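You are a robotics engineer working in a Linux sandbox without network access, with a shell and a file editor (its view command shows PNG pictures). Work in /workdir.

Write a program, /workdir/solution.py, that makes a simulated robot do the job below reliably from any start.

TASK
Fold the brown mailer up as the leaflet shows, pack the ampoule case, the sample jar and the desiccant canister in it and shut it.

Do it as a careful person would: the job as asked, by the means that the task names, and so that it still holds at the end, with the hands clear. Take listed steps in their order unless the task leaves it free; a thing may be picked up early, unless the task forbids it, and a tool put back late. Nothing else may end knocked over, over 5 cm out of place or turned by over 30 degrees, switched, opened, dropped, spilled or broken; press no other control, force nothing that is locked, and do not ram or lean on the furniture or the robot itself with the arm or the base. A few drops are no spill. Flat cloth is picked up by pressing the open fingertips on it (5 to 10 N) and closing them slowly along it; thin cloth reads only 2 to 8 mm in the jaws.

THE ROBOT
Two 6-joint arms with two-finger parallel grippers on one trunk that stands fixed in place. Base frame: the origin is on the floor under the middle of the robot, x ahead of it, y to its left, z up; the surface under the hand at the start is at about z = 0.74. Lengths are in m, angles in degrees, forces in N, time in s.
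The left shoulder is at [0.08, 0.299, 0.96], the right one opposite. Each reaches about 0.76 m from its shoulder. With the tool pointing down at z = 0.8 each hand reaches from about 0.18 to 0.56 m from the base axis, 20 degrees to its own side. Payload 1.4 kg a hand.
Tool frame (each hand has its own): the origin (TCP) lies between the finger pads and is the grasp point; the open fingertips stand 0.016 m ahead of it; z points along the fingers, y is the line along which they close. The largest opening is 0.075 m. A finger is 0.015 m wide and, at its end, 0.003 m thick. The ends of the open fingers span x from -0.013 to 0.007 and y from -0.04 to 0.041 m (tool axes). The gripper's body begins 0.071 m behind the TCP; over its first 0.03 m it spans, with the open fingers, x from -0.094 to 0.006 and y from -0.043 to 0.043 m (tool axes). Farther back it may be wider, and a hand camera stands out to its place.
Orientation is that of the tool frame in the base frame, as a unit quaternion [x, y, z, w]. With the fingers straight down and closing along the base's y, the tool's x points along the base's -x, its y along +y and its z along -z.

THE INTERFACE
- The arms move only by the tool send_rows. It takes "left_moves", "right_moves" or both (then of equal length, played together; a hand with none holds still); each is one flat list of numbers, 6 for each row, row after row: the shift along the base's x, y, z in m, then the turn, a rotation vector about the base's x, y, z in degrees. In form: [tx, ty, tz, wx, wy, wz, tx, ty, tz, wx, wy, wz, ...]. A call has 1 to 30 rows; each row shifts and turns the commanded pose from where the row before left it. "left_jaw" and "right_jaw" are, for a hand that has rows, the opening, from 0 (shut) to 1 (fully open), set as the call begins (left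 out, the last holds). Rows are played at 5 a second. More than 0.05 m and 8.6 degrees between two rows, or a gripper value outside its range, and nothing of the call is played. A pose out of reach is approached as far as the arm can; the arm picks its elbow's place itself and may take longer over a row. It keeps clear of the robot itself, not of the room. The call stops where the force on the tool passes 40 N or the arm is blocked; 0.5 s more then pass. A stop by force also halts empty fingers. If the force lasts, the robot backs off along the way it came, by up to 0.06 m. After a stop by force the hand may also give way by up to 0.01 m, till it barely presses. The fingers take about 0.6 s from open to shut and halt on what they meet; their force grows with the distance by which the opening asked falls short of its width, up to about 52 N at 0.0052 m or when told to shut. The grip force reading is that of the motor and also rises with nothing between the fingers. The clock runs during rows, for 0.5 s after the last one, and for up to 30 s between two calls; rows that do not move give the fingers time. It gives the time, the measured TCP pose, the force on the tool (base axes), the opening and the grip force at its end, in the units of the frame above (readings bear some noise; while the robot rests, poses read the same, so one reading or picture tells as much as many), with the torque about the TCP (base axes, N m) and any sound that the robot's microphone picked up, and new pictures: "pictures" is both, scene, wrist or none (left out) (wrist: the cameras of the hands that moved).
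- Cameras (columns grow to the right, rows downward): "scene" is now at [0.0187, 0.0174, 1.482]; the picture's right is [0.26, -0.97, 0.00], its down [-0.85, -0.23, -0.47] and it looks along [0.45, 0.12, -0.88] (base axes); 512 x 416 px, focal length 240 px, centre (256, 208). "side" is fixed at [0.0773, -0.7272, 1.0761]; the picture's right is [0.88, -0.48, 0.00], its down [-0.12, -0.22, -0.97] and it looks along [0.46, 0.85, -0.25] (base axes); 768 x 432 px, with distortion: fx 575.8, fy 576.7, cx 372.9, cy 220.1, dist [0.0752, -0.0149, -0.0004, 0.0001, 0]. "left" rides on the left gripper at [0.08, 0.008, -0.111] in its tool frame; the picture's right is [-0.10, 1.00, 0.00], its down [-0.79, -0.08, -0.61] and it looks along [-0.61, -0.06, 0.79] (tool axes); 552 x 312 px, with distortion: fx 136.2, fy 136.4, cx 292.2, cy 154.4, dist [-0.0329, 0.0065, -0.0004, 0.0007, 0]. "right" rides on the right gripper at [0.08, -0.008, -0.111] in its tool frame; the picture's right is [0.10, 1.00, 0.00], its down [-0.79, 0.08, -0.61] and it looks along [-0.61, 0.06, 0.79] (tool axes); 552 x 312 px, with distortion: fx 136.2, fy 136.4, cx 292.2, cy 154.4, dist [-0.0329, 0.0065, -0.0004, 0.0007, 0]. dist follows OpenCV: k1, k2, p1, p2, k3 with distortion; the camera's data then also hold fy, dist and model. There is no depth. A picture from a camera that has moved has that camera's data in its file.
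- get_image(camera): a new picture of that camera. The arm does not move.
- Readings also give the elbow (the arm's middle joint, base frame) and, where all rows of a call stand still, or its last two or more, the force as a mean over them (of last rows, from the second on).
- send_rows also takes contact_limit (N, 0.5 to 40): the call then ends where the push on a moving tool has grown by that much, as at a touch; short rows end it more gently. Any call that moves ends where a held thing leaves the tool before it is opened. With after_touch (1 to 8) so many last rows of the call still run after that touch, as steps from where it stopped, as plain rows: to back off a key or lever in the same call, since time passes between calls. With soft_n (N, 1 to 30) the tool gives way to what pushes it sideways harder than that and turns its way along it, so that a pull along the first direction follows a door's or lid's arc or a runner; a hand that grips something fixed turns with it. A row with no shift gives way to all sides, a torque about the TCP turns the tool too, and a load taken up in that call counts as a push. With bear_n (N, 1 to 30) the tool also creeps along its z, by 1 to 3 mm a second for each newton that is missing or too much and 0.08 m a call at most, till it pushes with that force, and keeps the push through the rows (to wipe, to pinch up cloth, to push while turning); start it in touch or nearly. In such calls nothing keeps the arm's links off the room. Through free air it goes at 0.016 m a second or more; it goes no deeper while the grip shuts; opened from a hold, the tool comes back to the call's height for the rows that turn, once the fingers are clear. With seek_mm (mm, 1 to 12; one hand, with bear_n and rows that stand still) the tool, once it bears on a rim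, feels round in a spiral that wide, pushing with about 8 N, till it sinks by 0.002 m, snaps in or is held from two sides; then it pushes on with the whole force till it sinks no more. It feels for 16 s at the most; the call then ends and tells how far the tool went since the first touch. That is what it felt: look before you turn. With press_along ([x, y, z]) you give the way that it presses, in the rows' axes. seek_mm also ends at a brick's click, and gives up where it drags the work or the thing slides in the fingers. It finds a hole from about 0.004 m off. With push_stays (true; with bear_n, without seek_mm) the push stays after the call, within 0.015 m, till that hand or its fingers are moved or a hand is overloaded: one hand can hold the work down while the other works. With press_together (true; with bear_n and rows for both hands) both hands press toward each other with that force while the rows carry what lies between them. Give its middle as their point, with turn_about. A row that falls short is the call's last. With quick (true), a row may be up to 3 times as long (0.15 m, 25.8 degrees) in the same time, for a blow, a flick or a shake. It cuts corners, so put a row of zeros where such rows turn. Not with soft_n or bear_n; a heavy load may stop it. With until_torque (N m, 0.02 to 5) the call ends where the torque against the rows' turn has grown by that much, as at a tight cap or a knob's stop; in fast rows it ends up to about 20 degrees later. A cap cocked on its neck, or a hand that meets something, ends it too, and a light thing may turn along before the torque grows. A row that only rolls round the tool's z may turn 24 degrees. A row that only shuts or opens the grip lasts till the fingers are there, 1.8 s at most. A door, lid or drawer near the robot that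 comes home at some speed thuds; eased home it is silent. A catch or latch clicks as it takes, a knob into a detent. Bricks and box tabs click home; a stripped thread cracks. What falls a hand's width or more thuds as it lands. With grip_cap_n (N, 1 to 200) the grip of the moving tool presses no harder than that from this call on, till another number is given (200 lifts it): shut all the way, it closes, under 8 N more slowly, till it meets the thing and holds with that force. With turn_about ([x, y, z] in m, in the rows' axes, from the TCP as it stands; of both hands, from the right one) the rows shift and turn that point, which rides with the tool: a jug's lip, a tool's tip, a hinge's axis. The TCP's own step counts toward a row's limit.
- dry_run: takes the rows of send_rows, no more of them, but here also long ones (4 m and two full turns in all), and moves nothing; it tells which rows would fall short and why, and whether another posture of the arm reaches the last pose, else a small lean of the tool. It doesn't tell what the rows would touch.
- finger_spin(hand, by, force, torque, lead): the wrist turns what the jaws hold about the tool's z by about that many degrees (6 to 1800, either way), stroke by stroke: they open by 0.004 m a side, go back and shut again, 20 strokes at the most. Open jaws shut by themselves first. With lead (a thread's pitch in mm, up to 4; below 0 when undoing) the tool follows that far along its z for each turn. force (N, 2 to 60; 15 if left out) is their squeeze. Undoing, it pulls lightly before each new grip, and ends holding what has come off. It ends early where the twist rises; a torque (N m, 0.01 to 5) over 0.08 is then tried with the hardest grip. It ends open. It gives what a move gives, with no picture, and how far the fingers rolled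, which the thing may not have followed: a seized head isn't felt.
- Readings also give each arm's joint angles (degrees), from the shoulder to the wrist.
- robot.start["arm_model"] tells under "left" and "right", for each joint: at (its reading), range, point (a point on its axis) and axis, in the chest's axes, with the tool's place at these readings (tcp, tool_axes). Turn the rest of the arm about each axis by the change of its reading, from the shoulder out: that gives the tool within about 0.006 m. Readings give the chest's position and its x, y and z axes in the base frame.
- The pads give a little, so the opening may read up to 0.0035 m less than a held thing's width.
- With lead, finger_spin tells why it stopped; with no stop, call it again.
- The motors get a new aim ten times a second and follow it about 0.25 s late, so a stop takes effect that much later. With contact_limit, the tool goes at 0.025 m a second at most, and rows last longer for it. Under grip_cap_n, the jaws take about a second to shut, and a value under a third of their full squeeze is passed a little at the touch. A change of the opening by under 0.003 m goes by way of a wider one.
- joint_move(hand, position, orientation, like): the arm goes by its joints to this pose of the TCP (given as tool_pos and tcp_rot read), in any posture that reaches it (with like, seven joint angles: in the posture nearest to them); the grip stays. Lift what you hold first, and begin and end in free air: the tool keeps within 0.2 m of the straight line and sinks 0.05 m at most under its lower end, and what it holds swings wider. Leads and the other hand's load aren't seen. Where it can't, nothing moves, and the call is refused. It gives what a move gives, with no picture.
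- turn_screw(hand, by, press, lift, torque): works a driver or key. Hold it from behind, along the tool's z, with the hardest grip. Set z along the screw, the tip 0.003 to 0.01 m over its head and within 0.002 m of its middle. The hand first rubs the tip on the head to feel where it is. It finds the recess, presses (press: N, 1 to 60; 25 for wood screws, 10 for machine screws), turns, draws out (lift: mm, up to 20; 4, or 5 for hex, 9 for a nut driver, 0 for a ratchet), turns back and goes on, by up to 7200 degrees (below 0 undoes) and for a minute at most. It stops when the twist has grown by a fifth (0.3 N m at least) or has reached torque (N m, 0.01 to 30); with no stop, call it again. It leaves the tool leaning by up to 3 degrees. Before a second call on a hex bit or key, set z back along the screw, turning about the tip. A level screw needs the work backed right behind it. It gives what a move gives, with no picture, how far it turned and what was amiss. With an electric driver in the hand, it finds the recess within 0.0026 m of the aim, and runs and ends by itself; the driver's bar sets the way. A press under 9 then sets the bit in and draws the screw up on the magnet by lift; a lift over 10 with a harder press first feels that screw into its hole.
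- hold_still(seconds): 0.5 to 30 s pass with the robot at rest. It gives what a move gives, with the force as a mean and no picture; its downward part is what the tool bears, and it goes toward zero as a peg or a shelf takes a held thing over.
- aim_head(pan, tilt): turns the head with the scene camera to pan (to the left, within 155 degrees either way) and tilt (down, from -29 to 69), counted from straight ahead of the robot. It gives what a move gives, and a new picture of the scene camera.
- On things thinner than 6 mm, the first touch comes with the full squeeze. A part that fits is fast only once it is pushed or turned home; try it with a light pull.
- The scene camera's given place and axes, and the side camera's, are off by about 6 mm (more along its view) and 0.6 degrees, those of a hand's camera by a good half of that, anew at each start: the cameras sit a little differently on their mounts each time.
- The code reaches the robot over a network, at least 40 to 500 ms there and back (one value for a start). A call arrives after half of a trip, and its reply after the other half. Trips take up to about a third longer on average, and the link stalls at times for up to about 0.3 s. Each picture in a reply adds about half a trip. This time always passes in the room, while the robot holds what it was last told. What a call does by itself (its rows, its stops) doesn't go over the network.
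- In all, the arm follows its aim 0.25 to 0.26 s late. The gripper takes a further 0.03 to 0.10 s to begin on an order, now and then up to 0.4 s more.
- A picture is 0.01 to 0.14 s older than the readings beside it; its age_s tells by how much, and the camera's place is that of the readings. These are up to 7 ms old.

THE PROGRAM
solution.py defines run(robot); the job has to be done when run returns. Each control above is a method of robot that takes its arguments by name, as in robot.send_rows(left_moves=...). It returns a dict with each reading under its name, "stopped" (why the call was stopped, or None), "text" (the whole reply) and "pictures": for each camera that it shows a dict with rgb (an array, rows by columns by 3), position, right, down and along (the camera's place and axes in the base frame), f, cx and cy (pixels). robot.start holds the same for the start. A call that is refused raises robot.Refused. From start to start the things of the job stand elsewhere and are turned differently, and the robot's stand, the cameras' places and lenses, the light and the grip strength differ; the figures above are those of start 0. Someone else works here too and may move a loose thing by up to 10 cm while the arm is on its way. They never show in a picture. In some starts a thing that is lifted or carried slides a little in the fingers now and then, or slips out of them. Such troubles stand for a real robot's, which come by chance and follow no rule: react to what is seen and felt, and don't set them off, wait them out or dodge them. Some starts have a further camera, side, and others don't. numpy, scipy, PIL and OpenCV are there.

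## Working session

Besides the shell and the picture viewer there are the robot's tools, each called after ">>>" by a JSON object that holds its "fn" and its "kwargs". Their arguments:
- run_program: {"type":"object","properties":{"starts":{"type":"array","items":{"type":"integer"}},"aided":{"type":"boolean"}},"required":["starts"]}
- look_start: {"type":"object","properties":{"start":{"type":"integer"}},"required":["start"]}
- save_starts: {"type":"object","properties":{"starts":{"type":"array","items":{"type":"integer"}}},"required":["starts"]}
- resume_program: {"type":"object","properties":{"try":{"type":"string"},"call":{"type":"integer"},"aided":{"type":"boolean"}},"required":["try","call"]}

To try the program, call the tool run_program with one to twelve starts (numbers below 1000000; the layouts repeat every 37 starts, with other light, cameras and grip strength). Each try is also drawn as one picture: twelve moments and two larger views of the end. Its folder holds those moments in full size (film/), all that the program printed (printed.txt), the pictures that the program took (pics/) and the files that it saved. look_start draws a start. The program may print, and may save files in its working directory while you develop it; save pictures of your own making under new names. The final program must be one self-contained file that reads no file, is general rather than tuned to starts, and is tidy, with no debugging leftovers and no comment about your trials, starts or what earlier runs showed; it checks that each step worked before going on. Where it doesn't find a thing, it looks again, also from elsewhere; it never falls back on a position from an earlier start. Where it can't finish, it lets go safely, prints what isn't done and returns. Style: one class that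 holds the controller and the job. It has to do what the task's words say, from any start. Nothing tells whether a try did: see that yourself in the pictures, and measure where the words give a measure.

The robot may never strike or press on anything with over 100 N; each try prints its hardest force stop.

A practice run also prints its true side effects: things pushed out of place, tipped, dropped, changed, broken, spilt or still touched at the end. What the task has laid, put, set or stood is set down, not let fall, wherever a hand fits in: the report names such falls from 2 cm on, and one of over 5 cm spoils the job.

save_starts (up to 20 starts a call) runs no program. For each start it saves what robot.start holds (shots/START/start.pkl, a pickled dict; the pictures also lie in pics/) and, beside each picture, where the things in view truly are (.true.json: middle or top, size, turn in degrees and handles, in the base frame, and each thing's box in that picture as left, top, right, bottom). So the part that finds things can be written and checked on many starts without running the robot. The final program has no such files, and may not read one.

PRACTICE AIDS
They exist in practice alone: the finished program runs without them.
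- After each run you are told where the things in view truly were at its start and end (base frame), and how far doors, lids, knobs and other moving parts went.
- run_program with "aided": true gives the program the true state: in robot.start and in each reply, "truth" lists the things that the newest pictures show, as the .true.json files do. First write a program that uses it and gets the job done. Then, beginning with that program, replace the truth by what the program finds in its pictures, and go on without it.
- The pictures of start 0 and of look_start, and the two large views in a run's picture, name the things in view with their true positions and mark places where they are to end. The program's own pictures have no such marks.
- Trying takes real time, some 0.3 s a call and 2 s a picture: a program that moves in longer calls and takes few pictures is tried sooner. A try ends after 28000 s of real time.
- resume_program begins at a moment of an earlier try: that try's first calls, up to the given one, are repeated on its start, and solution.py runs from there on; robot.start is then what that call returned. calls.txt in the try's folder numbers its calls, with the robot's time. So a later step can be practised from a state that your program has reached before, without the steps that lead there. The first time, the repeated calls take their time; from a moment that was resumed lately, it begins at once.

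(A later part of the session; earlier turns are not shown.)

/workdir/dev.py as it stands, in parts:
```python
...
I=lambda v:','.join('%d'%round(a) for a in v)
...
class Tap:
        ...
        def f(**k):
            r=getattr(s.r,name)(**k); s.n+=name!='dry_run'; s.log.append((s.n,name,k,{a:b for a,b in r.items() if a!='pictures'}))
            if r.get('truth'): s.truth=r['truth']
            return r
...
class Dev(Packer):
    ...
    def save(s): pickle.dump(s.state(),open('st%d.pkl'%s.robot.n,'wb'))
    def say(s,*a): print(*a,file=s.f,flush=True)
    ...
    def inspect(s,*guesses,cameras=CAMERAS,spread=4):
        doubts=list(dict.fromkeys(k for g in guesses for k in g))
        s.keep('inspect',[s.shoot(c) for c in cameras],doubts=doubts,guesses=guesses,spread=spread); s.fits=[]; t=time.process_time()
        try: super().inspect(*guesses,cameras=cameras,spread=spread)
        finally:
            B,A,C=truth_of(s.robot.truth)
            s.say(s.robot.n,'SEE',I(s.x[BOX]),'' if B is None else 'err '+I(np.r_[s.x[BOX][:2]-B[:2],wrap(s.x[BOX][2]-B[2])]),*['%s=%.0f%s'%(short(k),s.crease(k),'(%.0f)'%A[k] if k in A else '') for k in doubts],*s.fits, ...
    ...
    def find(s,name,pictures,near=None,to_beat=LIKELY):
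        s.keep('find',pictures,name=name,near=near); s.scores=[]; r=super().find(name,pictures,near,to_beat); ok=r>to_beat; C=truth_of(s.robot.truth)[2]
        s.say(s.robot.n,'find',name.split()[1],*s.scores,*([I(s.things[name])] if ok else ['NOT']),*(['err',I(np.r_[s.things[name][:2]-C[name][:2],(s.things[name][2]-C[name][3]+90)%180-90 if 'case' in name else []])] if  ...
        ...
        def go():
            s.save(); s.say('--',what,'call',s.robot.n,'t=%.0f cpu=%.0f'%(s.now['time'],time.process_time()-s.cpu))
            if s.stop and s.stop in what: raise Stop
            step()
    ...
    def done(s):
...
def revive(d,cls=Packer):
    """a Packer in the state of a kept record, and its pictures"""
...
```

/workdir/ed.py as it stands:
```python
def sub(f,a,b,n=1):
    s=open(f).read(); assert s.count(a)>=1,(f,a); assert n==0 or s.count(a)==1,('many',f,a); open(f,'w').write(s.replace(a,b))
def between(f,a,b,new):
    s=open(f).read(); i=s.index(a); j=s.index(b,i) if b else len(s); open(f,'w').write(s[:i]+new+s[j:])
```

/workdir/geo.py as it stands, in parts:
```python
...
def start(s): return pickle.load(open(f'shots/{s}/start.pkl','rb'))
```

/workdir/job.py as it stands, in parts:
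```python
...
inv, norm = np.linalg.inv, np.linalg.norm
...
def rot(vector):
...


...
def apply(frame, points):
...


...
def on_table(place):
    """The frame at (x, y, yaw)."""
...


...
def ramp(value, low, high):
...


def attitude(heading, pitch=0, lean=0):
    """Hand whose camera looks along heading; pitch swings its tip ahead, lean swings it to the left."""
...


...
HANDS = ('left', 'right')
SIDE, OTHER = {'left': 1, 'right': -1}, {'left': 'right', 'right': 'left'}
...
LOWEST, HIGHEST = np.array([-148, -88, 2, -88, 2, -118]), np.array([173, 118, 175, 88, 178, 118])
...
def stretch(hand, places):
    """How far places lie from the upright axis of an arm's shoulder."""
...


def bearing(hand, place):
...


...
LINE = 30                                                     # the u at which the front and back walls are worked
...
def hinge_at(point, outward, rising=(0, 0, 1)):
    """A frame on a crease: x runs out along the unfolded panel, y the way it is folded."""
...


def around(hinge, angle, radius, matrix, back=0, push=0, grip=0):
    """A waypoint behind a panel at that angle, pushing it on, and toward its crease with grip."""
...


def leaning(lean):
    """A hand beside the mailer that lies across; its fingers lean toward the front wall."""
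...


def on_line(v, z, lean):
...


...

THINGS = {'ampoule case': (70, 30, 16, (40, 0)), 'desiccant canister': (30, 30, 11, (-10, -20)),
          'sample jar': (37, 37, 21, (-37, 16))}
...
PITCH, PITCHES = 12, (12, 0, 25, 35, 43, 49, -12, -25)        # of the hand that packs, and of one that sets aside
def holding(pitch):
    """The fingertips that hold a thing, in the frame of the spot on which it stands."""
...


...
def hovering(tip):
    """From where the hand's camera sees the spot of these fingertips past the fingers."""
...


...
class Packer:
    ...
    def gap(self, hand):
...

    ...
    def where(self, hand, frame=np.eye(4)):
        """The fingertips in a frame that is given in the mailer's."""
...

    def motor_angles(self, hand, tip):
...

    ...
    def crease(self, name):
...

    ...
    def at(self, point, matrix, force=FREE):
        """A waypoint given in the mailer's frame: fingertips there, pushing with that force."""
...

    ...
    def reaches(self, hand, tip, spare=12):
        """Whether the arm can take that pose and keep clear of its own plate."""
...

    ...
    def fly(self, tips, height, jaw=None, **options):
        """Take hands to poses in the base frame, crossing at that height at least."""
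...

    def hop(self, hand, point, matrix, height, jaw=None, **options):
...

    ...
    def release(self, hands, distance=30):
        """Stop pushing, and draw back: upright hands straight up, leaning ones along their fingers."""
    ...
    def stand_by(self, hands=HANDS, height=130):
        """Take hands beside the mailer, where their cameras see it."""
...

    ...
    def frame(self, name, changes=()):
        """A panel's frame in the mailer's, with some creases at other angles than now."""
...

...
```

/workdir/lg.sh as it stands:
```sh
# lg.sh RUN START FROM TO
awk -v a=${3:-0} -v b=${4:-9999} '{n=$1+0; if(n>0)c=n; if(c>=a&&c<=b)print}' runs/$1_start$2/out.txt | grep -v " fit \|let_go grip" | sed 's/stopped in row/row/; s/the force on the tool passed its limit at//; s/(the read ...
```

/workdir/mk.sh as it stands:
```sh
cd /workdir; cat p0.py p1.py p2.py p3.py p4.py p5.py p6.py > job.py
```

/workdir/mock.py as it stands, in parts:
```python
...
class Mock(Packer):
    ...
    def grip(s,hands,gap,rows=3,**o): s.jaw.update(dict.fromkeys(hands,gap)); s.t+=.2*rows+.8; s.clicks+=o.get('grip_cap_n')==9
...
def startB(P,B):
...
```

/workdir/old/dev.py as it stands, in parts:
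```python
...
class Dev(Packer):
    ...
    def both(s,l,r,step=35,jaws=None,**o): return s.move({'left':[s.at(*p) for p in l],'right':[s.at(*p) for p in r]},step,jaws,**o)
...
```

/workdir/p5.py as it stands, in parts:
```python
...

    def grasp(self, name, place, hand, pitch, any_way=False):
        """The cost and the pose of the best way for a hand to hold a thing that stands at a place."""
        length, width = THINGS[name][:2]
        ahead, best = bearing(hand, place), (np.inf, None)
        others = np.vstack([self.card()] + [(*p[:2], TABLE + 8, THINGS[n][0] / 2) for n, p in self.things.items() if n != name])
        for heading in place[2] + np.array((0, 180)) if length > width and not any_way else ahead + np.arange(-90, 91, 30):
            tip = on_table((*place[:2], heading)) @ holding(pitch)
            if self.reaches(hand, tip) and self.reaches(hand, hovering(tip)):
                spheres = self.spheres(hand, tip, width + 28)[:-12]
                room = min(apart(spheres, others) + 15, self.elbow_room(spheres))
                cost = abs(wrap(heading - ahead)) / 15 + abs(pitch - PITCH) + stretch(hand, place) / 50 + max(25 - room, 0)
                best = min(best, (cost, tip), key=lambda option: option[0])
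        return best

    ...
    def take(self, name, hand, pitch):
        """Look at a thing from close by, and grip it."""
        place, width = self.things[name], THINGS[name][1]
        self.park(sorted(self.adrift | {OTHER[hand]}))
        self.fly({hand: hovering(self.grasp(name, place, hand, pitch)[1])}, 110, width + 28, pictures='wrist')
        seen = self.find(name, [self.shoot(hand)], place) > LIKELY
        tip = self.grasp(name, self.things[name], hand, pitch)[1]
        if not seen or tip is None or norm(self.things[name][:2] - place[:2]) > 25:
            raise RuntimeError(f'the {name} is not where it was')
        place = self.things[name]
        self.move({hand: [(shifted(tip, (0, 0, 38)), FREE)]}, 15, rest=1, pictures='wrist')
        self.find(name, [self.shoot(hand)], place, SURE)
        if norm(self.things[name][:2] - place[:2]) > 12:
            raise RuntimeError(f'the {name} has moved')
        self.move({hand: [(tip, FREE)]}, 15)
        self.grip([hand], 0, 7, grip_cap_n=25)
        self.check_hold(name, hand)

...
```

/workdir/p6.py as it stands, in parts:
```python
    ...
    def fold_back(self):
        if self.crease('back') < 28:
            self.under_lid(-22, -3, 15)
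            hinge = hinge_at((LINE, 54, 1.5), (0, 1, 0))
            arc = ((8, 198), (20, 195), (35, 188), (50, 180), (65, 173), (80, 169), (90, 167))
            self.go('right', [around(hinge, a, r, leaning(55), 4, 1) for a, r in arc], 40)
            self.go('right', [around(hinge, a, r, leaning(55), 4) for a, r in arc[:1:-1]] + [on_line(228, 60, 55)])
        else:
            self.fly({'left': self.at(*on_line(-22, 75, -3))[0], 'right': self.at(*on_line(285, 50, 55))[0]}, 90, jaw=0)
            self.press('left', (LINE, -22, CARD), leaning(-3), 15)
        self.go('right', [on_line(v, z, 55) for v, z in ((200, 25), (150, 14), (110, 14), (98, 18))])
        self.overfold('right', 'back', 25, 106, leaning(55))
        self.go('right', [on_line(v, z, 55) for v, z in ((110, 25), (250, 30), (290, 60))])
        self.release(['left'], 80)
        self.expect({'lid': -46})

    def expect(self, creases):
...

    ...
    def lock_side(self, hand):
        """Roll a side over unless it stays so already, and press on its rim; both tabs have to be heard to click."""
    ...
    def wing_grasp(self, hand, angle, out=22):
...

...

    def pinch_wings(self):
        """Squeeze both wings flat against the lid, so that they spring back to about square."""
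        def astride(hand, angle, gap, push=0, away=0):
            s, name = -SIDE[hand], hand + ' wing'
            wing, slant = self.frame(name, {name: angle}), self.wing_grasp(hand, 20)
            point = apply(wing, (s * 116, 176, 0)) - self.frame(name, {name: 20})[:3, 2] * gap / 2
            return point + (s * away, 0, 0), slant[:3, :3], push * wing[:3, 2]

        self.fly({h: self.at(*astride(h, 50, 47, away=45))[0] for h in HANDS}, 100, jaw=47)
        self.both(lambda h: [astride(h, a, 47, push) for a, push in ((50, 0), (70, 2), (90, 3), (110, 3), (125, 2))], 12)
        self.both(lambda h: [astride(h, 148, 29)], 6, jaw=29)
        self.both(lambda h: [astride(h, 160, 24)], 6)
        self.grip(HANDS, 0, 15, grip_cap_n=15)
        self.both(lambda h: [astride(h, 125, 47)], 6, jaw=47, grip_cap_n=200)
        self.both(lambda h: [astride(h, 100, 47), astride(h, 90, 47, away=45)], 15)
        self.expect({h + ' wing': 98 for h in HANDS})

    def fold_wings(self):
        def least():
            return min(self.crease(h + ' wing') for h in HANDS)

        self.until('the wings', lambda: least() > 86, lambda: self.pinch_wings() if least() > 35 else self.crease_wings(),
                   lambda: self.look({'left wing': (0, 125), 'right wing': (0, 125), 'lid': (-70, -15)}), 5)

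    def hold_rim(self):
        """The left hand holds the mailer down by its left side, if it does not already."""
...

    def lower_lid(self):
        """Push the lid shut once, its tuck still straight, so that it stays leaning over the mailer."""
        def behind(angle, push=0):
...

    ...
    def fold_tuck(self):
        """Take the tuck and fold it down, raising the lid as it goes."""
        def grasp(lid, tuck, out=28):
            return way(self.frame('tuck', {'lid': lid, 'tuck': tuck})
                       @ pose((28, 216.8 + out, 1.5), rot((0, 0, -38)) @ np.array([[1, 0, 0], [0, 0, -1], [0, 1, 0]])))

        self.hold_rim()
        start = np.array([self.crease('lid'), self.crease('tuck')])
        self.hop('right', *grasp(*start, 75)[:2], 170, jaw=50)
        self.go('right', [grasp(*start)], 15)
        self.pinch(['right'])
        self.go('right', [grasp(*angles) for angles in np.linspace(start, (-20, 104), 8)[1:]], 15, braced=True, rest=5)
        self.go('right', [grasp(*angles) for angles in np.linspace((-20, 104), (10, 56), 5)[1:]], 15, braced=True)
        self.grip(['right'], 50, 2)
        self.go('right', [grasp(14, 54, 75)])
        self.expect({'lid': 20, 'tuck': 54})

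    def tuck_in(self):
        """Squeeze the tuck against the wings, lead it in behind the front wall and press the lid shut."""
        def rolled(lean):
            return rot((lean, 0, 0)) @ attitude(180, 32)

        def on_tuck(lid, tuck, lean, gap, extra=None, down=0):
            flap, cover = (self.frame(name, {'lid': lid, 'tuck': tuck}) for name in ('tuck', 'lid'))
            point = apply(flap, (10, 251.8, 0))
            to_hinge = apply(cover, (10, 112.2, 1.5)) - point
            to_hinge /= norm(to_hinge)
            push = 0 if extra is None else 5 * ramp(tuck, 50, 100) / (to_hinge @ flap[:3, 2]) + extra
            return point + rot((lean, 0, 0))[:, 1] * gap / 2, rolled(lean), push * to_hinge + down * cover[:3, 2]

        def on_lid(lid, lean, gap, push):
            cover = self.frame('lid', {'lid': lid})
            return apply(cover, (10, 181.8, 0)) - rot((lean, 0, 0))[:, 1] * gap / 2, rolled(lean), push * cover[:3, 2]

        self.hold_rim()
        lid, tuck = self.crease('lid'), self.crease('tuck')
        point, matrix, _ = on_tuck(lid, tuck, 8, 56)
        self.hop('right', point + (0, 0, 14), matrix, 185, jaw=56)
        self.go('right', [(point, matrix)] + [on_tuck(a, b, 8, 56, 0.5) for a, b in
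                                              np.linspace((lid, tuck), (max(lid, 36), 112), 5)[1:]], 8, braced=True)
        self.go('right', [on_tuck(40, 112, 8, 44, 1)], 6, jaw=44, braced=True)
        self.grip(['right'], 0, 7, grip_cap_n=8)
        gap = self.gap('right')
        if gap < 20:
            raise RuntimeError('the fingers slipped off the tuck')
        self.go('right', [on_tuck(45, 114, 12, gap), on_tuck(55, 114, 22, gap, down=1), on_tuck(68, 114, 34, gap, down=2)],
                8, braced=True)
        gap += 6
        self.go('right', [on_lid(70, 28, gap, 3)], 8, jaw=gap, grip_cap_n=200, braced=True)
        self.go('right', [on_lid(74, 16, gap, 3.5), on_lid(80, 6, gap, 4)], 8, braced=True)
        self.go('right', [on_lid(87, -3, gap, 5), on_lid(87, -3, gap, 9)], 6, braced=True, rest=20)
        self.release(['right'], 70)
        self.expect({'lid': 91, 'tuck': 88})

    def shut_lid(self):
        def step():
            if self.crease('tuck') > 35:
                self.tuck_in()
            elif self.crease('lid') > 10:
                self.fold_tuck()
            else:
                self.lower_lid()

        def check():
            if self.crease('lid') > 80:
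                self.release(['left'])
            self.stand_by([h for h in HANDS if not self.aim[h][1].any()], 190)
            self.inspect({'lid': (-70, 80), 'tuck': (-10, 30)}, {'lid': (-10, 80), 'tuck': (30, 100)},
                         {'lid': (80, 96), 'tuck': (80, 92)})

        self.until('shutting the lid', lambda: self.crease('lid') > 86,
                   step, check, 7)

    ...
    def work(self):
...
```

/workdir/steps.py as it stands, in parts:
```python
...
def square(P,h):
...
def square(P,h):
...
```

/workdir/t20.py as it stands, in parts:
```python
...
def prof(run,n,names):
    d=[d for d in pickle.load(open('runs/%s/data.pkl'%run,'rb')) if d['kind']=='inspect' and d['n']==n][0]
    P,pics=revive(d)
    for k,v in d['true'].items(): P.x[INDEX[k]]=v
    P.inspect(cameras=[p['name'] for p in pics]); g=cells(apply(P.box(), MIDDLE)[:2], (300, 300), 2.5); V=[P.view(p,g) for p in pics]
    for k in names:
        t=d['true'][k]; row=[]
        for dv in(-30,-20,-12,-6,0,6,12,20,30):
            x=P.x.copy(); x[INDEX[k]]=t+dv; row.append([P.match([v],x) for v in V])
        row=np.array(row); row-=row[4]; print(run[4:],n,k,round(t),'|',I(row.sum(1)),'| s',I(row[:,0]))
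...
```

```bash
cd /workdir; n=$(grep -m1 "== stage 7" runs/066_start0/out.txt | sed 's/.*call \([0-9]*\).*/\1/'); W=190 sh lg.sh 066 0 $n 365; grep -c STOP runs/066_start*/out.txt; grep STOP runs/066_start{12,3,0}/out.txt | cut -c1-120
```

```text
289 pack/stand_by L -170,-6,126 e-1,1,-4 F0,-1,2 g53 R 174,4,132 e-1,-3,2 F0,1,-1 g46 back=89
289 SEE 436,53,-92 err 5,3,1 s:290/319/374 l:138/143/364 r:156/174/338 1.5s 
== stage 7 call 289 t=700
-- the wings call 289 t=700 cpu=87
291 crease_wings L -105,105,95 e1,1,-5 F-1,-2,-1 g44 R 104,101,103 e-2,-2,2 F1,0,0 g44 
292 crease_wings L -102,98,107 e0,3,-2 F0,-1,-1 g2 R 102,97,113 e0,1,4 F0,0,-2 g2 Lwin=24 lid=-48 Rwin=23 M=433,55,-94/0 cas=430,14,12,-4/0 jar=452,89,16,-47/0 can=411,65,12,81/0
293 crease_wings L -96,93,113 e0,3,-3 F-1,-2,0 g2 R 70,88,126 e-5,0,8 F1,0,0 g2 back=90 Lwin=51 Rwin=107 cas=430,14,12,-5/0 can=411,65,12,80/0
294 crease_wings L -75,87,114 e-1,-1,-4 F0,0,0 g2 R 98,89,120 e2,-1,4 F-2,2,-2 g2 Lwin=110 lid=-49 Rwin=50 M=430,53,-93/0 cas=427,13,12,-4/0 jar=448,88,16,-46/0 can=407,63,12,81/0
295 crease_wings L -97,90,112 e-3,0,-4 F0,-1,1 g2 R 94,87,121 e-1,-2,5 F-1,2,-2 g2 back=89 Lwin=56 Rwin=54 M=431,54,-93/0 cas=428,14,12,-4/0 jar=449,89,16,-46/0 can=408,64,12,81/0
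296 crease_wings grip 30.1 29.9 M=431,54,-94/0 jar=449,89,15,-46/0 can=408,64,11,81/0
297 crease_wings L -120,68,138 e-1,2,-5 F0,-1,1 g30 R 119,66,145 e0,0,3 F-1,1,-1 g30 
298 SEE 435,56,-93 err 4,2,1 Lwin=55(56) Rwin=60(54) lid=-47 s:309/341/377 l:198/203/420 r:170/195/349 2.5s 
-- the wings call 298 t=728 cpu=91
300 pinch_wings L -75,99,102 e-4,3,-6 F2,0,0 g47 R 75,97,108 e3,0,0 F-3,1,0 g47 Lwin=119 lid=-50 Rwin=117 cas=428,14,12,-5/0 jar=450,88,16,-47/0 can=408,64,12,80/0
301 pinch_wings L -74,105,102 e-15,8,-5 F4,-1,-1 g29 R 74,105,105 e15,8,-2 F-5,0,0 g29 back=90 Lwin=118 lid=-55 Rwin=118 M=433,54,-94/3 cas=430,14,14,-5/3 jar=452,88,17,-47/3 can=411,64,15,8
302 pinch_wings L -75,109,100 e-20,9,-5 F5,-1,-1 g30 R 73,112,103 e19,12,-1 F-6,0,0 g29 back=84 Lwin=119 lid=-54 Rwin=119 M=434,54,-93/5 cas=432,13,17,-4/5 jar=454,88,19,-46/5 can=412,63,19,
303 pinch_wings grip 0.0 0.0 Lwin=113 lid=-51 Rwin=112 M=439,55,-94/6 cas=436,15,17,-5/6 jar=458,89,19,-47/6 can=417,65,19,80/6
304 pinch_wings L -78,102,102 e-6,5,-6 F1,-2,0 g47 R 77,97,106 e5,1,-2 F-2,0,1 g47 back=89 Lwin=110 lid=-48 Rwin=122 M=434,49,-93/0 cas=429,9,12,-5/0 jar=452,84,15,-46/0 can=410,59,11,81/0
305 pinch_wings L -137,94,109 e0,1,-3 F0,0,1 g48 R 137,91,110 e1,-2,-2 F-1,1,1 g47 Lwin=69 lid=-46 Rwin=70 jar=451,84,15,-46/0 can=409,59,11,82/0
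306 SEE 439,51,-93 err 5,2,0 Lwin=69(69) Rwin=73(70) lid=-44 s:309/335/375 l:103/106/325 r:179/199/355 2.0s 
-- the wings call 306 t=750 cpu=94
308 pinch_wings L -72,98,106 e0,4,-4 F1,-1,-1 g48 R 71,96,111 e-1,2,1 F-1,0,0 g47 Lwin=118 lid=-47 Rwin=122 M=438,47,-93/0 cas=432,7,12,-6/0 jar=455,82,15,-46/0 can=413,57,11,81/0
309 pinch_wings L -67,99,105 e-8,4,-5 F2,0,0 g29 R 69,101,109 e10,6,0 F-3,0,0 g29 back=90 Lwin=131 lid=-48 Rwin=132 M=439,48,-93/0 cas=434,7,12,-6/0 jar=456,83,15,-46/0
310 pinch_wings L -63,102,103 e-9,5,-4 F3,0,0 g30 R 64,103,108 e9,6,1 F-3,0,1 g29 Lwin=141 Rwin=141 M=442,49,-94/0 cas=435,8,12,-6/0 jar=458,84,15,-46/0 can=415,58,11,81/0
311 pinch_wings grip 12.0 10.7 Lwin=172 lid=-44 Rwin=172 M=443,51,-94/1 cas=435,10,13,-6/1 jar=459,86,17,-46/1 can=415,60,12,81/1
312 pinch_wings L -72,96,106 e0,2,-5 F-1,-1,0 g47 R 71,93,110 e0,-1,0 F0,0,1 g47 back=89 Lwin=124 lid=-47 Rwin=118 M=442,50,-93/0 cas=434,8,12,-6/0 jar=458,84,15,-46/0 can=414,59,11,81/0
313 pinch_wings L -138,94,112 e-2,4,-2 F0,-1,0 g47 R 137,86,113 e1,-4,0 F-1,1,1 g47 Lwin=99 Rwin=99
314 SEE 446,52,-93 err 4,2,0 Lwin=103(99) Rwin=125(99) lid=-45 s:339/368/404 l:158/169/377 r:173/195/364 2.2s 
== stage 8 call 314 t=772
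-- shutting the lid call 314 t=772 cpu=96
315 hold_rim/fly L -90,-9,86 e0,1,-4 F0,0,1 back=90
316 hold_rim/press L -90,-12,57 e0,-2,-6 F0,-1,-27 Rwin=98
318 lower_lid R 57,164,124 e-1,-1,2 F0,0,0 jar=457,84,15,-46/0
320 lower_lid R 60,-73,68 e2,-2,-1 F-1,1,-2 Lwin=98 tuck=1
321 lower_lid R 109,-4,183 e1,-2,0 F-1,1,0 lid=50
323 SEE 444,53,-93 err 2,3,0 lid=52(50) tuck=-2(1) s:335/369/380 l:80/140/274 r:186/229/305 3.3s 
-- shutting the lid call 323 t=800 cpu=101
325 fold_tuck R 27,-54,141 e-1,-5,-2 F-4,6,-4 g50 
326 fold_tuck/pinch grip 2.1 lid=53 tuck=-4
327 fold_tuck R 27,59,164 e-1,-4,3 F-2,3,0 g2 back=83 Lbe=91 Lfe=91 lid=-9 tuck=98 cas=435,8,12,-6/0 jar=458,84,15,-45/0 can=415,59,11,82/0
328 fold_tuck R 26,7,174 e-2,-4,-1 F-1,3,-1 g2 lid=20 tuck=51 M=443,50,-93/0
329 fold_tuck grip 50.6 lid=19 M=442,50,-93/0
330 fold_tuck R 27,-42,195 e-1,-2,5 F-2,4,-2 g51 can=415,58,11,82/0
331 check/stand_by R 177,9,193 e0,-1,3 F0,1,-2 g51 cas=435,7,12,-6/0
332 SEE 447,52,-92 err 5,2,1 lid=10(19) tuck=47(51) s:374/398/409 l:132/166/318 r:225/306/399 2.9s 
-- shutting the lid call 332 t=824 cpu=104
333 tuck_in/fly R 9,34,207 e-1,-2,5 F-1,1,-1 g56 M=442,49,-93/0
334 tuck_in R 15,2,123 e5,1,3 F-2,5,-5 g57 lid=49 tuck=97
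335 tuck_in R 15,-9,110 e5,0,-4 F-1,6,-4 g44 lid=56 tuck=103 M=443,49,-93/0 cas=436,7,12,-6/0
336 tuck_in grip 28.4 Lrim=82 lid=53 tuck=116 M=443,49,-92/0 cas=436,7,12,-5/0
337 STOP tuck_in row 7 (right hand): the held thing left the tool
338 tuck_in L -84,-8,60 e6,2,-4 F-1,-1,-28 back=84 Lbe=90 Lfe=90 lid=84 tuck=63 M=444,47,-93/0 cas=437,4,12,-5/0 jar=460,82,15,-44/0 can=416,56,11,82/0
339 tuck_in R 9,-41,71 e-1,-11,-1 F-1,3,-4 lid=90 tuck=44
339 tuck_in R 9,-41,71 e-1,-11,-1 F-1,3,-4 
340 tuck_in R 7,-36,72 e-3,-10,-6 F1,1,-3 g34 Lbe=91 tuck=47 can=416,55,11,82/0
341 tuck_in R 8,-38,70 e-2,-7,-2 F0,1,-5 g34 tuck=46
342 tuck_in R 9,-37,69 e-1,-5,3 F0,0,-10 g34 lid=93 tuck=21
343 tuck_in/release R 9,-34,137 e-1,-2,0 F1,0,-1 g34 lid=58 tuck=42
344 check/release L -93,-17,83 e-2,-7,-11 F0,1,2 Lbe=90 tuck=43 M=444,47,-92/0
345 check/stand_by L -176,-12,177 e-6,-5,-13 F1,-4,9 R 175,8,191 e0,0,1 F0,1,-2 g34 
347 settle l 0,0,0 r 0,0,0 
350 SEE 451,49,-93 err 7,2,-1 lid=55 tuck=1(43) s:333/373/375 l:119/162/356 r:144/217/308 3.2s 
-- shutting the lid call 350 t=859 cpu=108
352 hold_rim/press L -89,-13,60 e1,-3,-4 F-1,-1,-27 
353 fold_tuck/fly R 31,-93,161 e3,-2,-3 F-1,1,-1 g50 Linn=97
354 fold_tuck R 29,-56,132 e1,-3,-5 F0,0,0 g50 lid=55 tuck=59
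355 fold_tuck/pinch grip 0.0 lid=43 tuck=65
!! Setback with shutting the lid: the fingers did not meet the card
356 let_go L -89,-10,66 e0,3,6 F1,1,-3 R 30,-56,130 e0,-1,-2 F1,-1,1 lid=45 M=446,46,-92/0 cas=438,3,12,-5/0 jar=460,81,15,-44/0 can=417,54,11,83/0
359 let_go/release L -89,-15,104 e0,-2,-1 F0,0,0 R 55,-81,155 e-2,3,2 F3,-4,2 lid=46 tuck=56 M=446,45,-91/0 cas=439,2,12,-4/0 jar=461,81,15,-43/0 can=418,53,11,83/0
360 SEE 452,48,-92 err 6,3,-1 lid=39 tuck=66(56) s:380/420/422 l:188/221/345 r:180/237/319 3.2s 
-- shutting the lid call 360 t=885 cpu=112
362 hold_rim/press L -88,-13,61 e2,-3,-3 F-1,-1,-27 
364 tuck_in R 15,4,114 e5,5,-3 F0,3,-2 g56 Lbe=91 Lfe=91 Linn=94 Lrim=85 lid=68
365 tuck_in R 20,19,110 e10,26,-4 F0,0,0 g44 lid=63
runs/066_start0/out.txt:1
runs/066_start12/out.txt:1
runs/066_start16/out.txt:0
runs/066_start23/out.txt:1
runs/066_start3/out.txt:0
runs/066_start32/out.txt:0
runs/066_start12/out.txt:250 STOP roll_side stopped in row 2 (right hand): the held thing left the tool; the commanded p
runs/066_start0/out.txt:337 STOP tuck_in stopped in row 7 (right hand): the held thing left the tool; the commanded pose
```

```bash
cd /workdir; for s in 3 23; do n=$(grep -m1 "== stage 7" runs/066_start$s/out.txt | sed 's/.*call \([0-9]*\).*/\1/'); W=400 sh lg.sh 066 $s $n 999 | sed 's/ \(cas\|jar\|can\)=[^ ]*//g' | grep "pinch_wings\|SEE\|tuck_in\|fold_tuck\|STOP\|heard" | cut -c1-150; done
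```

```text
316 SEE 437,57,-90 err -13,2,0 s:300/345/383 l:141/185/344 r:164/210/366 1.6s 
325 SEE 443,58,-91 err -13,1,0 Lwin=58(56) Rwin=58(55) lid=-43 s:323/357/384 l:205/225/389 r:188/232/394 1.6s 
326 pinch_wings/fly L -160,96,99 e-2,-1,-8 F1,1,1 g47 R 157,95,108 e-1,-3,0 F1,0,0 g47 
327 pinch_wings L -78,98,105 e-6,3,-5 F3,1,0 g47 R 73,96,109 e1,1,-1 F-1,0,-1 g47 Lwin=114 lid=-45 Rwin=118 M=460,59,-92/0
328 pinch_wings L -75,100,105 e-16,5,-4 F5,2,0 g29 R 71,102,107 e12,6,-2 F-3,0,0 g29 back=88 lid=-50 Rwin=123 M=463,59,-92/1
329 pinch_wings L -74,107,105 e-19,9,-2 F5,0,-1 g29 R 68,109,106 e13,11,-1 F-3,-1,0 g29 back=87 Lwin=116 lid=-49 Rwin=131 M=467,59,-92/2
330 pinch_wings grip 0.2 8.5 back=89 Lwin=115 lid=-44 Rwin=172 M=471,58,-93/1
331 pinch_wings L -77,97,104 e-5,2,-6 F1,0,1 g47 R 72,92,105 e0,-3,-5 F0,0,-1 g47 Lwin=87 lid=-42 Rwin=147 M=458,35,-89/0
332 pinch_wings L -139,90,109 e-3,-1,-5 F1,1,1 g47 R 136,88,108 e-1,-3,-6 F1,0,-1 g47 Lwin=67 lid=-43 Rwin=99 M=458,35,-88/0
333 SEE 445,36,-88 err -13,1,0 Lwin=68(67) Rwin=125(99) lid=-42 s:336/351/385 l:158/182/358 r:250/276/433 3.7s 
335 pinch_wings L -73,96,108 e-1,2,-3 F2,1,0 g48 R 69,91,111 e-3,-3,0 F0,0,0 g47 Lwin=103 Rwin=135 M=464,28,-90/0
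336 pinch_wings L -67,100,109 e-8,5,-2 F3,1,0 g29 R 64,97,108 e6,2,-2 F-1,0,0 g30 Lwin=114 Rwin=149 M=467,31,-91/0
337 pinch_wings L -63,101,107 e-8,3,-1 F3,1,0 g29 R 61,99,106 e6,2,-1 F-2,0,0 g30 Lwin=122 lid=-44 Rwin=154 M=468,31,-91/0
338 pinch_wings grip 5.3 14.0 Lwin=172 lid=-42 Rwin=172 M=466,32,-93/2
339 pinch_wings L -74,93,104 e-3,-1,-7 F0,0,0 g46 R 69,91,107 e-2,-3,-4 F1,0,-1 g47 Lwin=110 lid=-44 Rwin=132 M=467,33,-91/0
340 pinch_wings L -140,92,114 e-3,1,-1 F2,2,1 g47 R 136,86,108 e-1,-4,-7 F1,-1,-1 g47 Lwin=98 Rwin=103
341 SEE 455,34,-91 err -12,1,0 Lwin=109(98) Rwin=125(103) lid=-43 s:359/383/406 l:159/185/349 r:208/235/394 2.3s 
350 SEE 455,35,-90 err -12,2,1 lid=49(51) tuck=10(1) s:343/382/386 l:27/47/285 r:235/322/345 3.3s 
351 fold_tuck/fly R 28,-89,166 e0,-3,-4 F-2,3,-1 g50 M=466,33,-91/0
352 fold_tuck R 27,-50,141 e-1,-4,-3 F-2,4,-1 g50 
353 fold_tuck/pinch grip 2.3 tuck=7 M=466,32,-91/0
354 fold_tuck R 26,62,167 e-2,-4,6 F-2,4,-1 g2 back=83 lid=-8 tuck=98 M=468,33,-90/1
355 fold_tuck R 24,9,174 e-4,-5,-1 F-1,4,-2 g2 lid=22 tuck=49 M=468,33,-90/0
356 fold_tuck grip 50.2 lid=21
357 fold_tuck R 25,-40,189 e-3,-3,-2 F-3,5,-2 g50 
359 SEE 457,34,-90 err -11,1,0 lid=14(21) tuck=60(49) s:382/412/418 l:23/44/323 r:267/319/402 3.4s 
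360 tuck_in/fly R 9,23,187 e-1,-4,-4 F1,0,1 g57 lid=22 tuck=50
361 tuck_in R 12,-1,117 e2,-4,-5 F0,5,-3 g57 lid=46 tuck=104
362 tuck_in R 13,-7,108 e3,0,-7 F1,4,-2 g44 lid=51 tuck=112
363 tuck_in grip 39.9 lid=49 tuck=116
364 tuck_in R 10,-28,76 e0,-3,-1 F-1,1,-4 g35 back=85 lid=77 M=468,32,-90/0
365 tuck_in R 11,-32,70 e1,-3,-5 F1,-2,-2 g45 lid=81 tuck=94
366 tuck_in R 10,-35,65 e0,1,-7 F2,-3,0 g46 front=87 lid=91 tuck=87
367 tuck_in R 9,-36,61 e-1,1,-7 F2,-3,-4 g46 lid=97 tuck=82
368 tuck_in/release R 9,-38,137 e-1,-1,0 F0,0,0 g46 back=86
370 SEE 457,32,-90 err -11,0,0 lid=94 tuck=80 s:326/372/372 l:254/315/394 r:240/345/392 3.2s 
398 SEE 456,-32,-90 err -1,4,1 s:320/357/384 l:218/241/418 r:164/184/368 1.4s 
407 SEE 459,-32,-91 err -2,3,0 Lwin=55(56) Rwin=52(55) lid=-49 s:339/378/385 l:205/217/389 r:169/180/384 2.0s 
409 pinch_wings L -79,101,100 e-7,3,-6 F3,0,0 g47 R 76,106,105 e4,8,-1 F-2,-1,-1 g47 Lwin=121 lid=-45 Rwin=121 M=469,-35,-91/0
410 pinch_wings L -71,104,101 e-12,5,-4 F3,0,0 g29 R 69,109,106 e10,10,0 F-3,0,0 g29 Lwin=132 lid=-54 Rwin=126 M=469,-34,-91/0
411 pinch_wings L -66,106,99 e-11,5,-3 F3,0,0 g29 R 63,111,103 e9,9,0 F-2,-1,-1 g29 Lwin=141 Rwin=139 M=470,-34,-91/0
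412 pinch_wings grip 11.2 10.9 Lwin=172 lid=-48 Rwin=172 M=470,-33,-91/0
413 pinch_wings L -72,97,101 e-1,-1,-5 F0,0,0 g47 R 70,99,102 e-2,1,-4 F1,-1,0 g47 back=89 Lwin=126 lid=-50 Rwin=124
414 pinch_wings L -139,95,104 e-3,0,-6 F1,0,1 g47 R 135,97,109 e-2,2,-1 F2,-3,-1 g47 back=90 Lwin=99 Rwin=99
415 SEE 469,-30,-91 err -1,3,0 Lwin=124(99) Rwin=124(99) lid=-53 s:382/414/415 l:185/211/386 r:174/193/386 2.2s 
424 SEE 465,-29,-90 err -5,5,1 lid=51(52) tuck=3(1) s:332/368/390 l:59/107/257 r:232/262/350 3.2s 
425 fold_tuck/fly R 27,-86,167 e-1,0,-4 F2,-3,2 g50 Linn=98
426 fold_tuck R 27,-48,140 e-1,1,-3 F2,-4,3 g50 back=91
427 fold_tuck/pinch grip 2.0 lid=50 tuck=3
428 fold_tuck R 27,64,162 e-1,1,1 F1,-2,0 g2 back=83 Lbe=91 Lfe=91 lid=-9 tuck=99 M=471,-34,-91/0
429 fold_tuck R 25,10,171 e-3,0,-3 F2,-2,1 g2 lid=21 tuck=50
430 fold_tuck grip 50.0 lid=20
431 fold_tuck R 26,-39,188 e-2,1,-1 F2,-3,1 g50 
433 SEE 468,-30,-90 err -2,4,1 lid=11(20) tuck=47(50) s:373/429/450 l:134/181/310 r:254/311/412 3.5s 
434 tuck_in/fly R 7,36,197 e-3,1,-4 F1,0,1 g56
435 tuck_in R 12,1,118 e2,0,-2 F-1,5,-4 g56 lid=49 tuck=103
436 tuck_in R 12,-5,109 e2,3,-4 F-1,5,-4 g44 lid=53 tuck=109 M=471,-34,-90/0
437 tuck_in grip 34.3 lid=51 tuck=116
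438 tuck_in R 9,-27,74 e-1,2,0 F0,-2,-2 g32 back=85 lid=77 tuck=115
439 tuck_in R 11,-30,69 e1,-2,-7 F1,-2,0 g40 back=86 lid=81 tuck=95
440 tuck_in R 11,-33,64 e1,1,-8 F1,-2,0 g40 lid=92 tuck=87
441 tuck_in R 11,-33,61 e1,2,-5 F1,-2,-7 g40 lid=96 tuck=82
444 SEE 470,-32,-90 err -1,3,0 lid=95 tuck=81 s:343/391/391 l:273/318/404 r:310/330/396 2.3s 
```

```bash
cd /workdir
cat > e3.py <<'E'
from ed import *
between('p6.py',"            hinge = hinge_at((LINE, 54, 1.5), (0, 1, 0))\n            arc = ","        else:\n            self.fly({'left': self.at(*on_line(-22",
'''            hinge = hinge_at((LINE, 112, 1.5), (0, 1, 0))
            self.go('right', [around(hinge, a, 140, leaning(55), 4, 1) for a in (10, 25, 45, 65, 85, 100)], 40)
            self.go('right', [around(hinge, a, 134, leaning(55), 4) for a in (80, 60, 42, 26)])
''')
sub('p6.py','''        self.go('right', [on_line(v, z, 55) for v, z in ((200, 25), (150, 14), (110, 14), (98, 18))])
''','''        hinge = hinge_at((LINE, 54, 1.5), (0, 1, 0))
        self.go('right', [on_line(v, z, 55) for v, z in ((200, 25), (150, 12), (122, 9))]
                + [around(hinge, a, r, leaning(55), 0, 3, 3) for a, r in ((9, 62), (18, 59), (27, 56))], braced=True)
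''')
sub('p5.py',"def grasp(self, name, place, hand, pitch, any_way=False):","def grasp(self, name, place, hand, pitch, any_way=False, spare=20):")
sub('p5.py',"if self.reaches(hand, tip) and self.reaches(hand, hovering(tip)):","if self.reaches(hand, tip, spare) and self.reaches(hand, hovering(tip), spare):")
sub('p5.py',"tip = self.grasp(name, self.things[name], hand, pitch)[1]\n        if not seen","tip = self.grasp(name, self.things[name], hand, pitch, spare=6)[1]\n        if not seen")
E
python3 e3.py; sh mk.sh; python3 - <<'E'
from dev import *
for run,n,name in(('066_start16',19,'desiccant canister'),('066_start23',344,'desiccant canister')):
    D=pickle.load(open('runs/%s/data.pkl'%run,'rb')); d=[d for d in D if d['kind']=='find' and d['n']==n][0]
    P,pics=revive(d); st=pickle.load(open('runs/%s/st%d.pkl'%(run,n-2),'rb')); P.room=st['room']; old=P.things[name].copy(); P.find(name,pics,old); new=P.things[name]
    for pl in(old,new):
        print(I(pl),stretch('left',pl))
        for pitch in PITCHES:
            o=[]
            for dh in range(-90,91,30):
                tip=on_table((*pl[:2],bearing('left',pl)+dh))@holding(pitch)
                q,r=P.motor_angles('left',tip); q2,r2=P.motor_angles('left',hovering(tip))
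                o.append('%d/%d'%(min(r,r2),min((q-LOWEST).min(),(HIGHEST-q).min(),(q2-LOWEST).min(),(HIGHEST-q2).min())))
            print(pitch,*o)
E
```

```text
637,398,36 585.548223789796
12 -55/6 -55/12 -54/16 -54/18 -54/17 -54/12 -55/6
0 -56/7 -88/7 -110/7 -117/7 -110/7 -88/7 -57/7
25 -59/4 -21/18 6/28 16/39 6/29 -21/18 -58/4
35 -66/1 0/22 47/55 62/58 48/55 2/23 -65/2
43 -75/-1 16/33 74/59 93/62 75/59 18/35 -73/-1
49 -83/-4 26/40 92/59 114/64 93/60 28/42 -82/-4
-12 -63/7 -122/1 -163/-1 -177/-2 -163/-1 -123/1 -64/6
-25 -75/5 -160/-5 -215/-10 -235/-12 -216/-11 -161/-5 -77/5
641,403,6 590.2742630374775
12 -60/6 -59/12 -59/16 -59/18 -59/17 -59/12 -60/6
0 -61/7 -92/7 -114/7 -122/7 -114/7 -93/7 -62/7
25 -64/4 -26/18 1/25 11/35 2/25 -25/18 -63/4
35 -71/1 -3/22 42/53 58/57 43/54 -2/23 -70/2
43 -80/-1 12/31 69/58 89/61 70/58 14/33 -78/0
49 -88/-4 21/39 87/59 110/63 88/60 23/40 -86/-4
-12 -68/7 -127/1 -167/-1 -182/-2 -168/-1 -128/1 -69/6
-25 -80/5 -165/-5 -220/-10 -239/-12 -221/-11 -166/-5 -82/5
571,237,55 514.3972716939735
12 13/13 13/19 13/23 13/25 13/23 12/19 12/12
0 11/13 -19/8 -41/8 -49/8 -41/8 -20/8 10/12
25 9/8 46/35 74/51 84/57 73/51 45/35 7/8
35 1/2 68/44 117/67 132/72 116/69 67/44 0/2
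43 -7/-1 84/46 144/62 163/62 143/64 82/49 -9/-1
49 -16/-4 93/40 162/58 184/54 161/60 91/43 -18/-4
-12 3/7 -54/2 -93/0 -107/-1 -94/0 -55/2 2/8
-25 -10/5 -92/-4 -146/-10 -165/-11 -146/-10 -93/-4 -11/6
581,238,-10 524.1324075960184
12 4/7 4/13 4/17 3/19 3/17 3/13 2/7
0 2/8 -28/8 -50/8 -58/8 -51/8 -30/8 0/8
25 0/5 37/33 65/50 74/55 64/49 35/32 -1/5
35 -7/2 59/42 108/67 122/70 106/68 58/42 -9/2
43 -16/-1 75/46 134/62 153/65 133/64 73/49 -18/0
49 -25/-4 84/40 153/58 174/56 151/60 83/43 -27/-4
-12 -5/7 -64/2 -103/0 -117/-1 -104/0 -65/2 -6/7
-25 -19/5 -102/-4 -156/-10 -174/-11 -156/-10 -103/-4 -20/6
```

```bash
cd /workdir; cat > solution.py <<'E'
import os,sys; os.environ['OMP_NUM_THREADS']=os.environ['OPENBLAS_NUM_THREADS']='1'; sys.path.insert(0,'/workdir')
import traceback,pickle
import dev,exp
def run(robot):
    cls,state=exp.Exp,None
    if robot.start['time']>1:
        def far(c):
            l=pickle.load(open('/workdir/'+c[0],'rb'))['last']
            return abs(l['time']-robot.start['time'])/100+sum(abs(a-b)*20 for h in dev.HANDS for a,b in zip(l[h+'_tool_pos'],robot.start[h+'_tool_pos']))
        state,cls=min(exp.RESUME,key=far); state='/workdir/'+state
    P=cls(robot,state)
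    try: P.work()
    except dev.Stop: pass
    except Exception: P.say(traceback.format_exc()[-900:])
    P.done()
E
cat > e4.py <<'E'
from ed import *
between('p6.py',"    def pinch_wings(self):","    def fold_wings(self):",'''    def pinch_wings(self):
        """Squeeze both wings flat against the lid, so that they spring back to about square."""
        def astride(hand, angle, gap, push=0, away=0):
            s, name = -SIDE[hand], hand + ' wing'
            point = apply(self.frame(name, {name: angle}), (s * 116, 176, 0)) - self.frame(name, {name: 10})[:3, 2] * gap / 2
            return point + (s * away, 0, 0), self.wing_grasp(hand, 10)[:3, :3], (-s * push, 0, 0)

        self.fly({h: self.at(*astride(h, 50, 52, away=45))[0] for h in HANDS}, 100, jaw=52)
        self.both(lambda h: [astride(h, a, 52, push) for a, push in ((50, 0), (70, 2), (90, 3), (110, 4), (132, 5))], 12, rest=1)
        self.both(lambda h: [astride(h, 150, 34, 4)], 6, jaw=34)
        self.grip(HANDS, 0, 15, grip_cap_n=15)
        self.both(lambda h: [astride(h, 125, 47)], 6, jaw=47, grip_cap_n=200)
        self.both(lambda h: [astride(h, 100, 47), astride(h, 90, 47, away=45)], 15)
        self.expect({h + ' wing': 98 for h in HANDS})

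''')
sub('p6.py',"self.expect({'lid': 20, 'tuck': 54})","self.expect({'back': 84, 'lid': 20, 'tuck': 51})")
between('p6.py',"    def tuck_in(self):","    def shut_lid(self):",'''    def tuck_in(self):
        """Push the tuck against the wings with one fingertip, and lead its end in behind the front wall."""
        def on_tuck(lid, tuck, extra=None, down=0):
            flap, cover = (self.frame(name, {'lid': lid, 'tuck': tuck}) for name in ('tuck', 'lid'))
            point, lean = apply(flap, (10, 246.8, 0)), rot((np.interp(lid, (40, 75), (8, 30)), 0, 0))
            to_hinge = apply(cover, (10, 112.2, 1.5)) - point
            to_hinge /= norm(to_hinge)
            push = 0 if extra is None else 6 * ramp(tuck, 50, 100) / (to_hinge @ flap[:3, 2]) + extra
            return point + lean[:, 1] * 35, lean @ attitude(180, 32), push * to_hinge + down * cover[:3, 2]

        self.hold_rim()
        lid, tuck = self.crease('lid'), self.crease('tuck')
        point, matrix, _ = on_tuck(lid, tuck)
        self.hop('right', point + (0, 0, 14), matrix, 185, jaw=70)
        self.go('right', [(point, matrix)] + [on_tuck(a, b, 0.5) for a, b in
                                              np.linspace((lid, tuck), (max(lid, 40), 112), 5)[1:]], 8, braced=True)
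        self.go('right', [on_tuck(46, 116, 2, 0.5), on_tuck(56, 116, 2, 1)], 8, braced=True)
        self.go('right', [on_tuck(66, 116, 2, 1.5)], 8, braced=True)
        self.go('right', [on_tuck(75, 114, 0, 2)], 8, braced=True, rest=2)
        point, matrix, _ = on_tuck(75, 104)
        self.go('right', [(point + (0, -4, 2), matrix), (point + (0, -8, 70), matrix)], 20)
        self.expect({'lid': 72, 'tuck': 100})

    def press_lid(self):
        """With the tuck in the mailer, press the lid right down."""
        matrix = attitude(135, 25)
        spot = (20, 196)
        self.hop('right', self.behind('lid', self.crease('lid') - 15, spot, matrix)[0], matrix, 130, jaw=0)
        self.go('right', [self.behind('lid', a, spot, matrix, push) for a, push in ((72, 1), (80, 3), (90, 4), (96, 6))],
                8, braced=True, rest=15)
        self.release(['right'], 70)
        self.expect({'back': 86, 'lid': 96, 'tuck': 82})

''')
E
python3 e4.py; sh mk.sh; cat > t24.py <<'E'
from mock import *
for B in [(410,55,-90),(446,-35,-90),(470,-35,-90),(470,55,-90),(450,110,-90),(430,20,-96),(430,20,-84)]:
    P=Mock(); P.verbose=False; P.skip=2; startB(P,B)
    P.expect({'front':90,'back':90,'lid':-46,**{f'{h} {p}':a for h in HANDS for p,a in(('outer',90),('rim',82),('inner',98),('front ear',90),('back ear',90),('wing',55))}}); P.worst={}
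    o=[]
    for f in(P.pinch_wings,P.lower_lid,P.fold_tuck,P.tuck_in,P.press_lid):
        P.worst={}; f(); o.append((f.__name__,{k:round(v[0]) for k,v in P.worst.items() if v[0]<(30 if k=='arms' else 6 if 'lim' in k else 12)}))
    print(B,[a for a in o if a[1]])
E
python3 t24.py
```

```text
(410, 55, -90) [('pinch_wings', {'llim': 3})]
(446, -35, -90) [('pinch_wings', {'rlim': 5}), ('lower_lid', {'rreach': 7, 'rlim': 5}), ('fold_tuck', {'rlim': 4})]
(470, -35, -90) [('pinch_wings', {'rreach': 5, 'rlim': 5}), ('lower_lid', {'rreach': -16, 'rlim': 6})]
(470, 55, -90) [('pinch_wings', {'lreach': -19, 'llim': -5}), ('lower_lid', {'rreach': -3}), ('tuck_in', {'rreach': -14})]
(450, 110, -90) [('pinch_wings', {'lreach': -43, 'llim': -30}), ('lower_lid', {'lreach': -16, 'llim': -18, 'rreach': 5}), ('tuck_in', {'rreach': -27})]
(430, 20, -96) [('pinch_wings', {'lreach': -13, 'llim': -10})]
(430, 20, -84) [('pinch_wings', {'rlim': 5}), ('lower_lid', {'rreach': -3, 'rlim': 6})]
```

```bash
cd /workdir; python3 - <<'E'
from ed import *
sub('p6.py',"self.frame(name, {name: 10})[:3, 2] * gap / 2","self.frame(name, {name: 20})[:3, 2] * gap / 2")
sub('p6.py',"self.wing_grasp(hand, 10)[:3, :3]","self.wing_grasp(hand, 20)[:3, :3]")
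sub('p6.py',"(110, 4), (132, 5))]","(115, 4), (142, 5))]")
sub('p6.py',"astride(h, 150, 34, 4)], 6, jaw=34)","astride(h, 156, 32, 4)], 6, jaw=32)")
E
sh mk.sh; python3 t24.py
cat > exp.py <<'E'
from dev import *
class Exp(Dev):
    only=None
class Back(Dev):
    only=[3]
class Lid(Dev):
    only=[7,8]
    def shut_lid(s):
        s.lower_lid(); s.fold_tuck(); s.stand_by(['right'],190); s.inspect({'lid':(-10,80),'tuck':(30,100)}); s.save()
        s.tuck_in(); s.stand_by(['right'],190); s.inspect({'lid':(40,90),'tuck':(30,110)}); s.expect({'lid':72,'tuck':100}); s.press_lid(); s.release(['left']); s.stand_by(HANDS,190); s.inspect()
class Lock(Dev):
    def work(s): s.lock_side('right')
    def ff(s,h): s.say('   ff',s.now[h+'_finger_force'],'gap %.1f'%s.gap(h))
    def squeeze_side(s,hand):
        g=-SIDE[hand]
        def astride(gap, z, outward=0, down=0):
            return (g * (94.8 - gap / 2), 0, z), attitude(90, 12), (g * outward, 0, -down)
        s.go(hand, [astride(36, 16, -2, 1), astride(26, 14, 0, 0)], 8, jaw=36, braced=True)
        s.grip([hand], 0, 6, grip_cap_n=22); s.ff(hand)
        s.grip([hand], 0, 5, grip_cap_n=9); s.ff(hand)
        s.go(hand, [astride(10, 14), astride(10, 4, 3, 8), astride(10, 4, 3, 16)], 8, rest=3); s.ff(hand)
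        s.go(hand, [astride(10, s.where(hand)[2])], 8)
        s.grip([hand], 30, grip_cap_n=200)
RESUME=[('runs/066_start32/st58.pkl',Back),('runs/066_start0/st289.pkl',Lid),('runs/066_start12/st201.pkl',Lock)]
E
ls runs/066_start32/st58.pkl runs/066_start0/st289.pkl runs/066_start12/st201.pkl
```

```text
(410, 55, -90) []
(446, -35, -90) [('lower_lid', {'rreach': 7}), ('fold_tuck', {'rlim': 4})]
(470, -35, -90) [('lower_lid', {'rreach': -16})]
(470, 55, -90) [('lower_lid', {'rreach': -3}), ('tuck_in', {'rreach': -14})]
(450, 110, -90) [('lower_lid', {'rreach': 5}), ('tuck_in', {'rreach': -27})]
(430, 20, -96) []
(430, 20, -84) [('lower_lid', {'rreach': -3})]
runs/066_start0/st289.pkl
runs/066_start12/st201.pkl
runs/066_start32/st58.pkl
```

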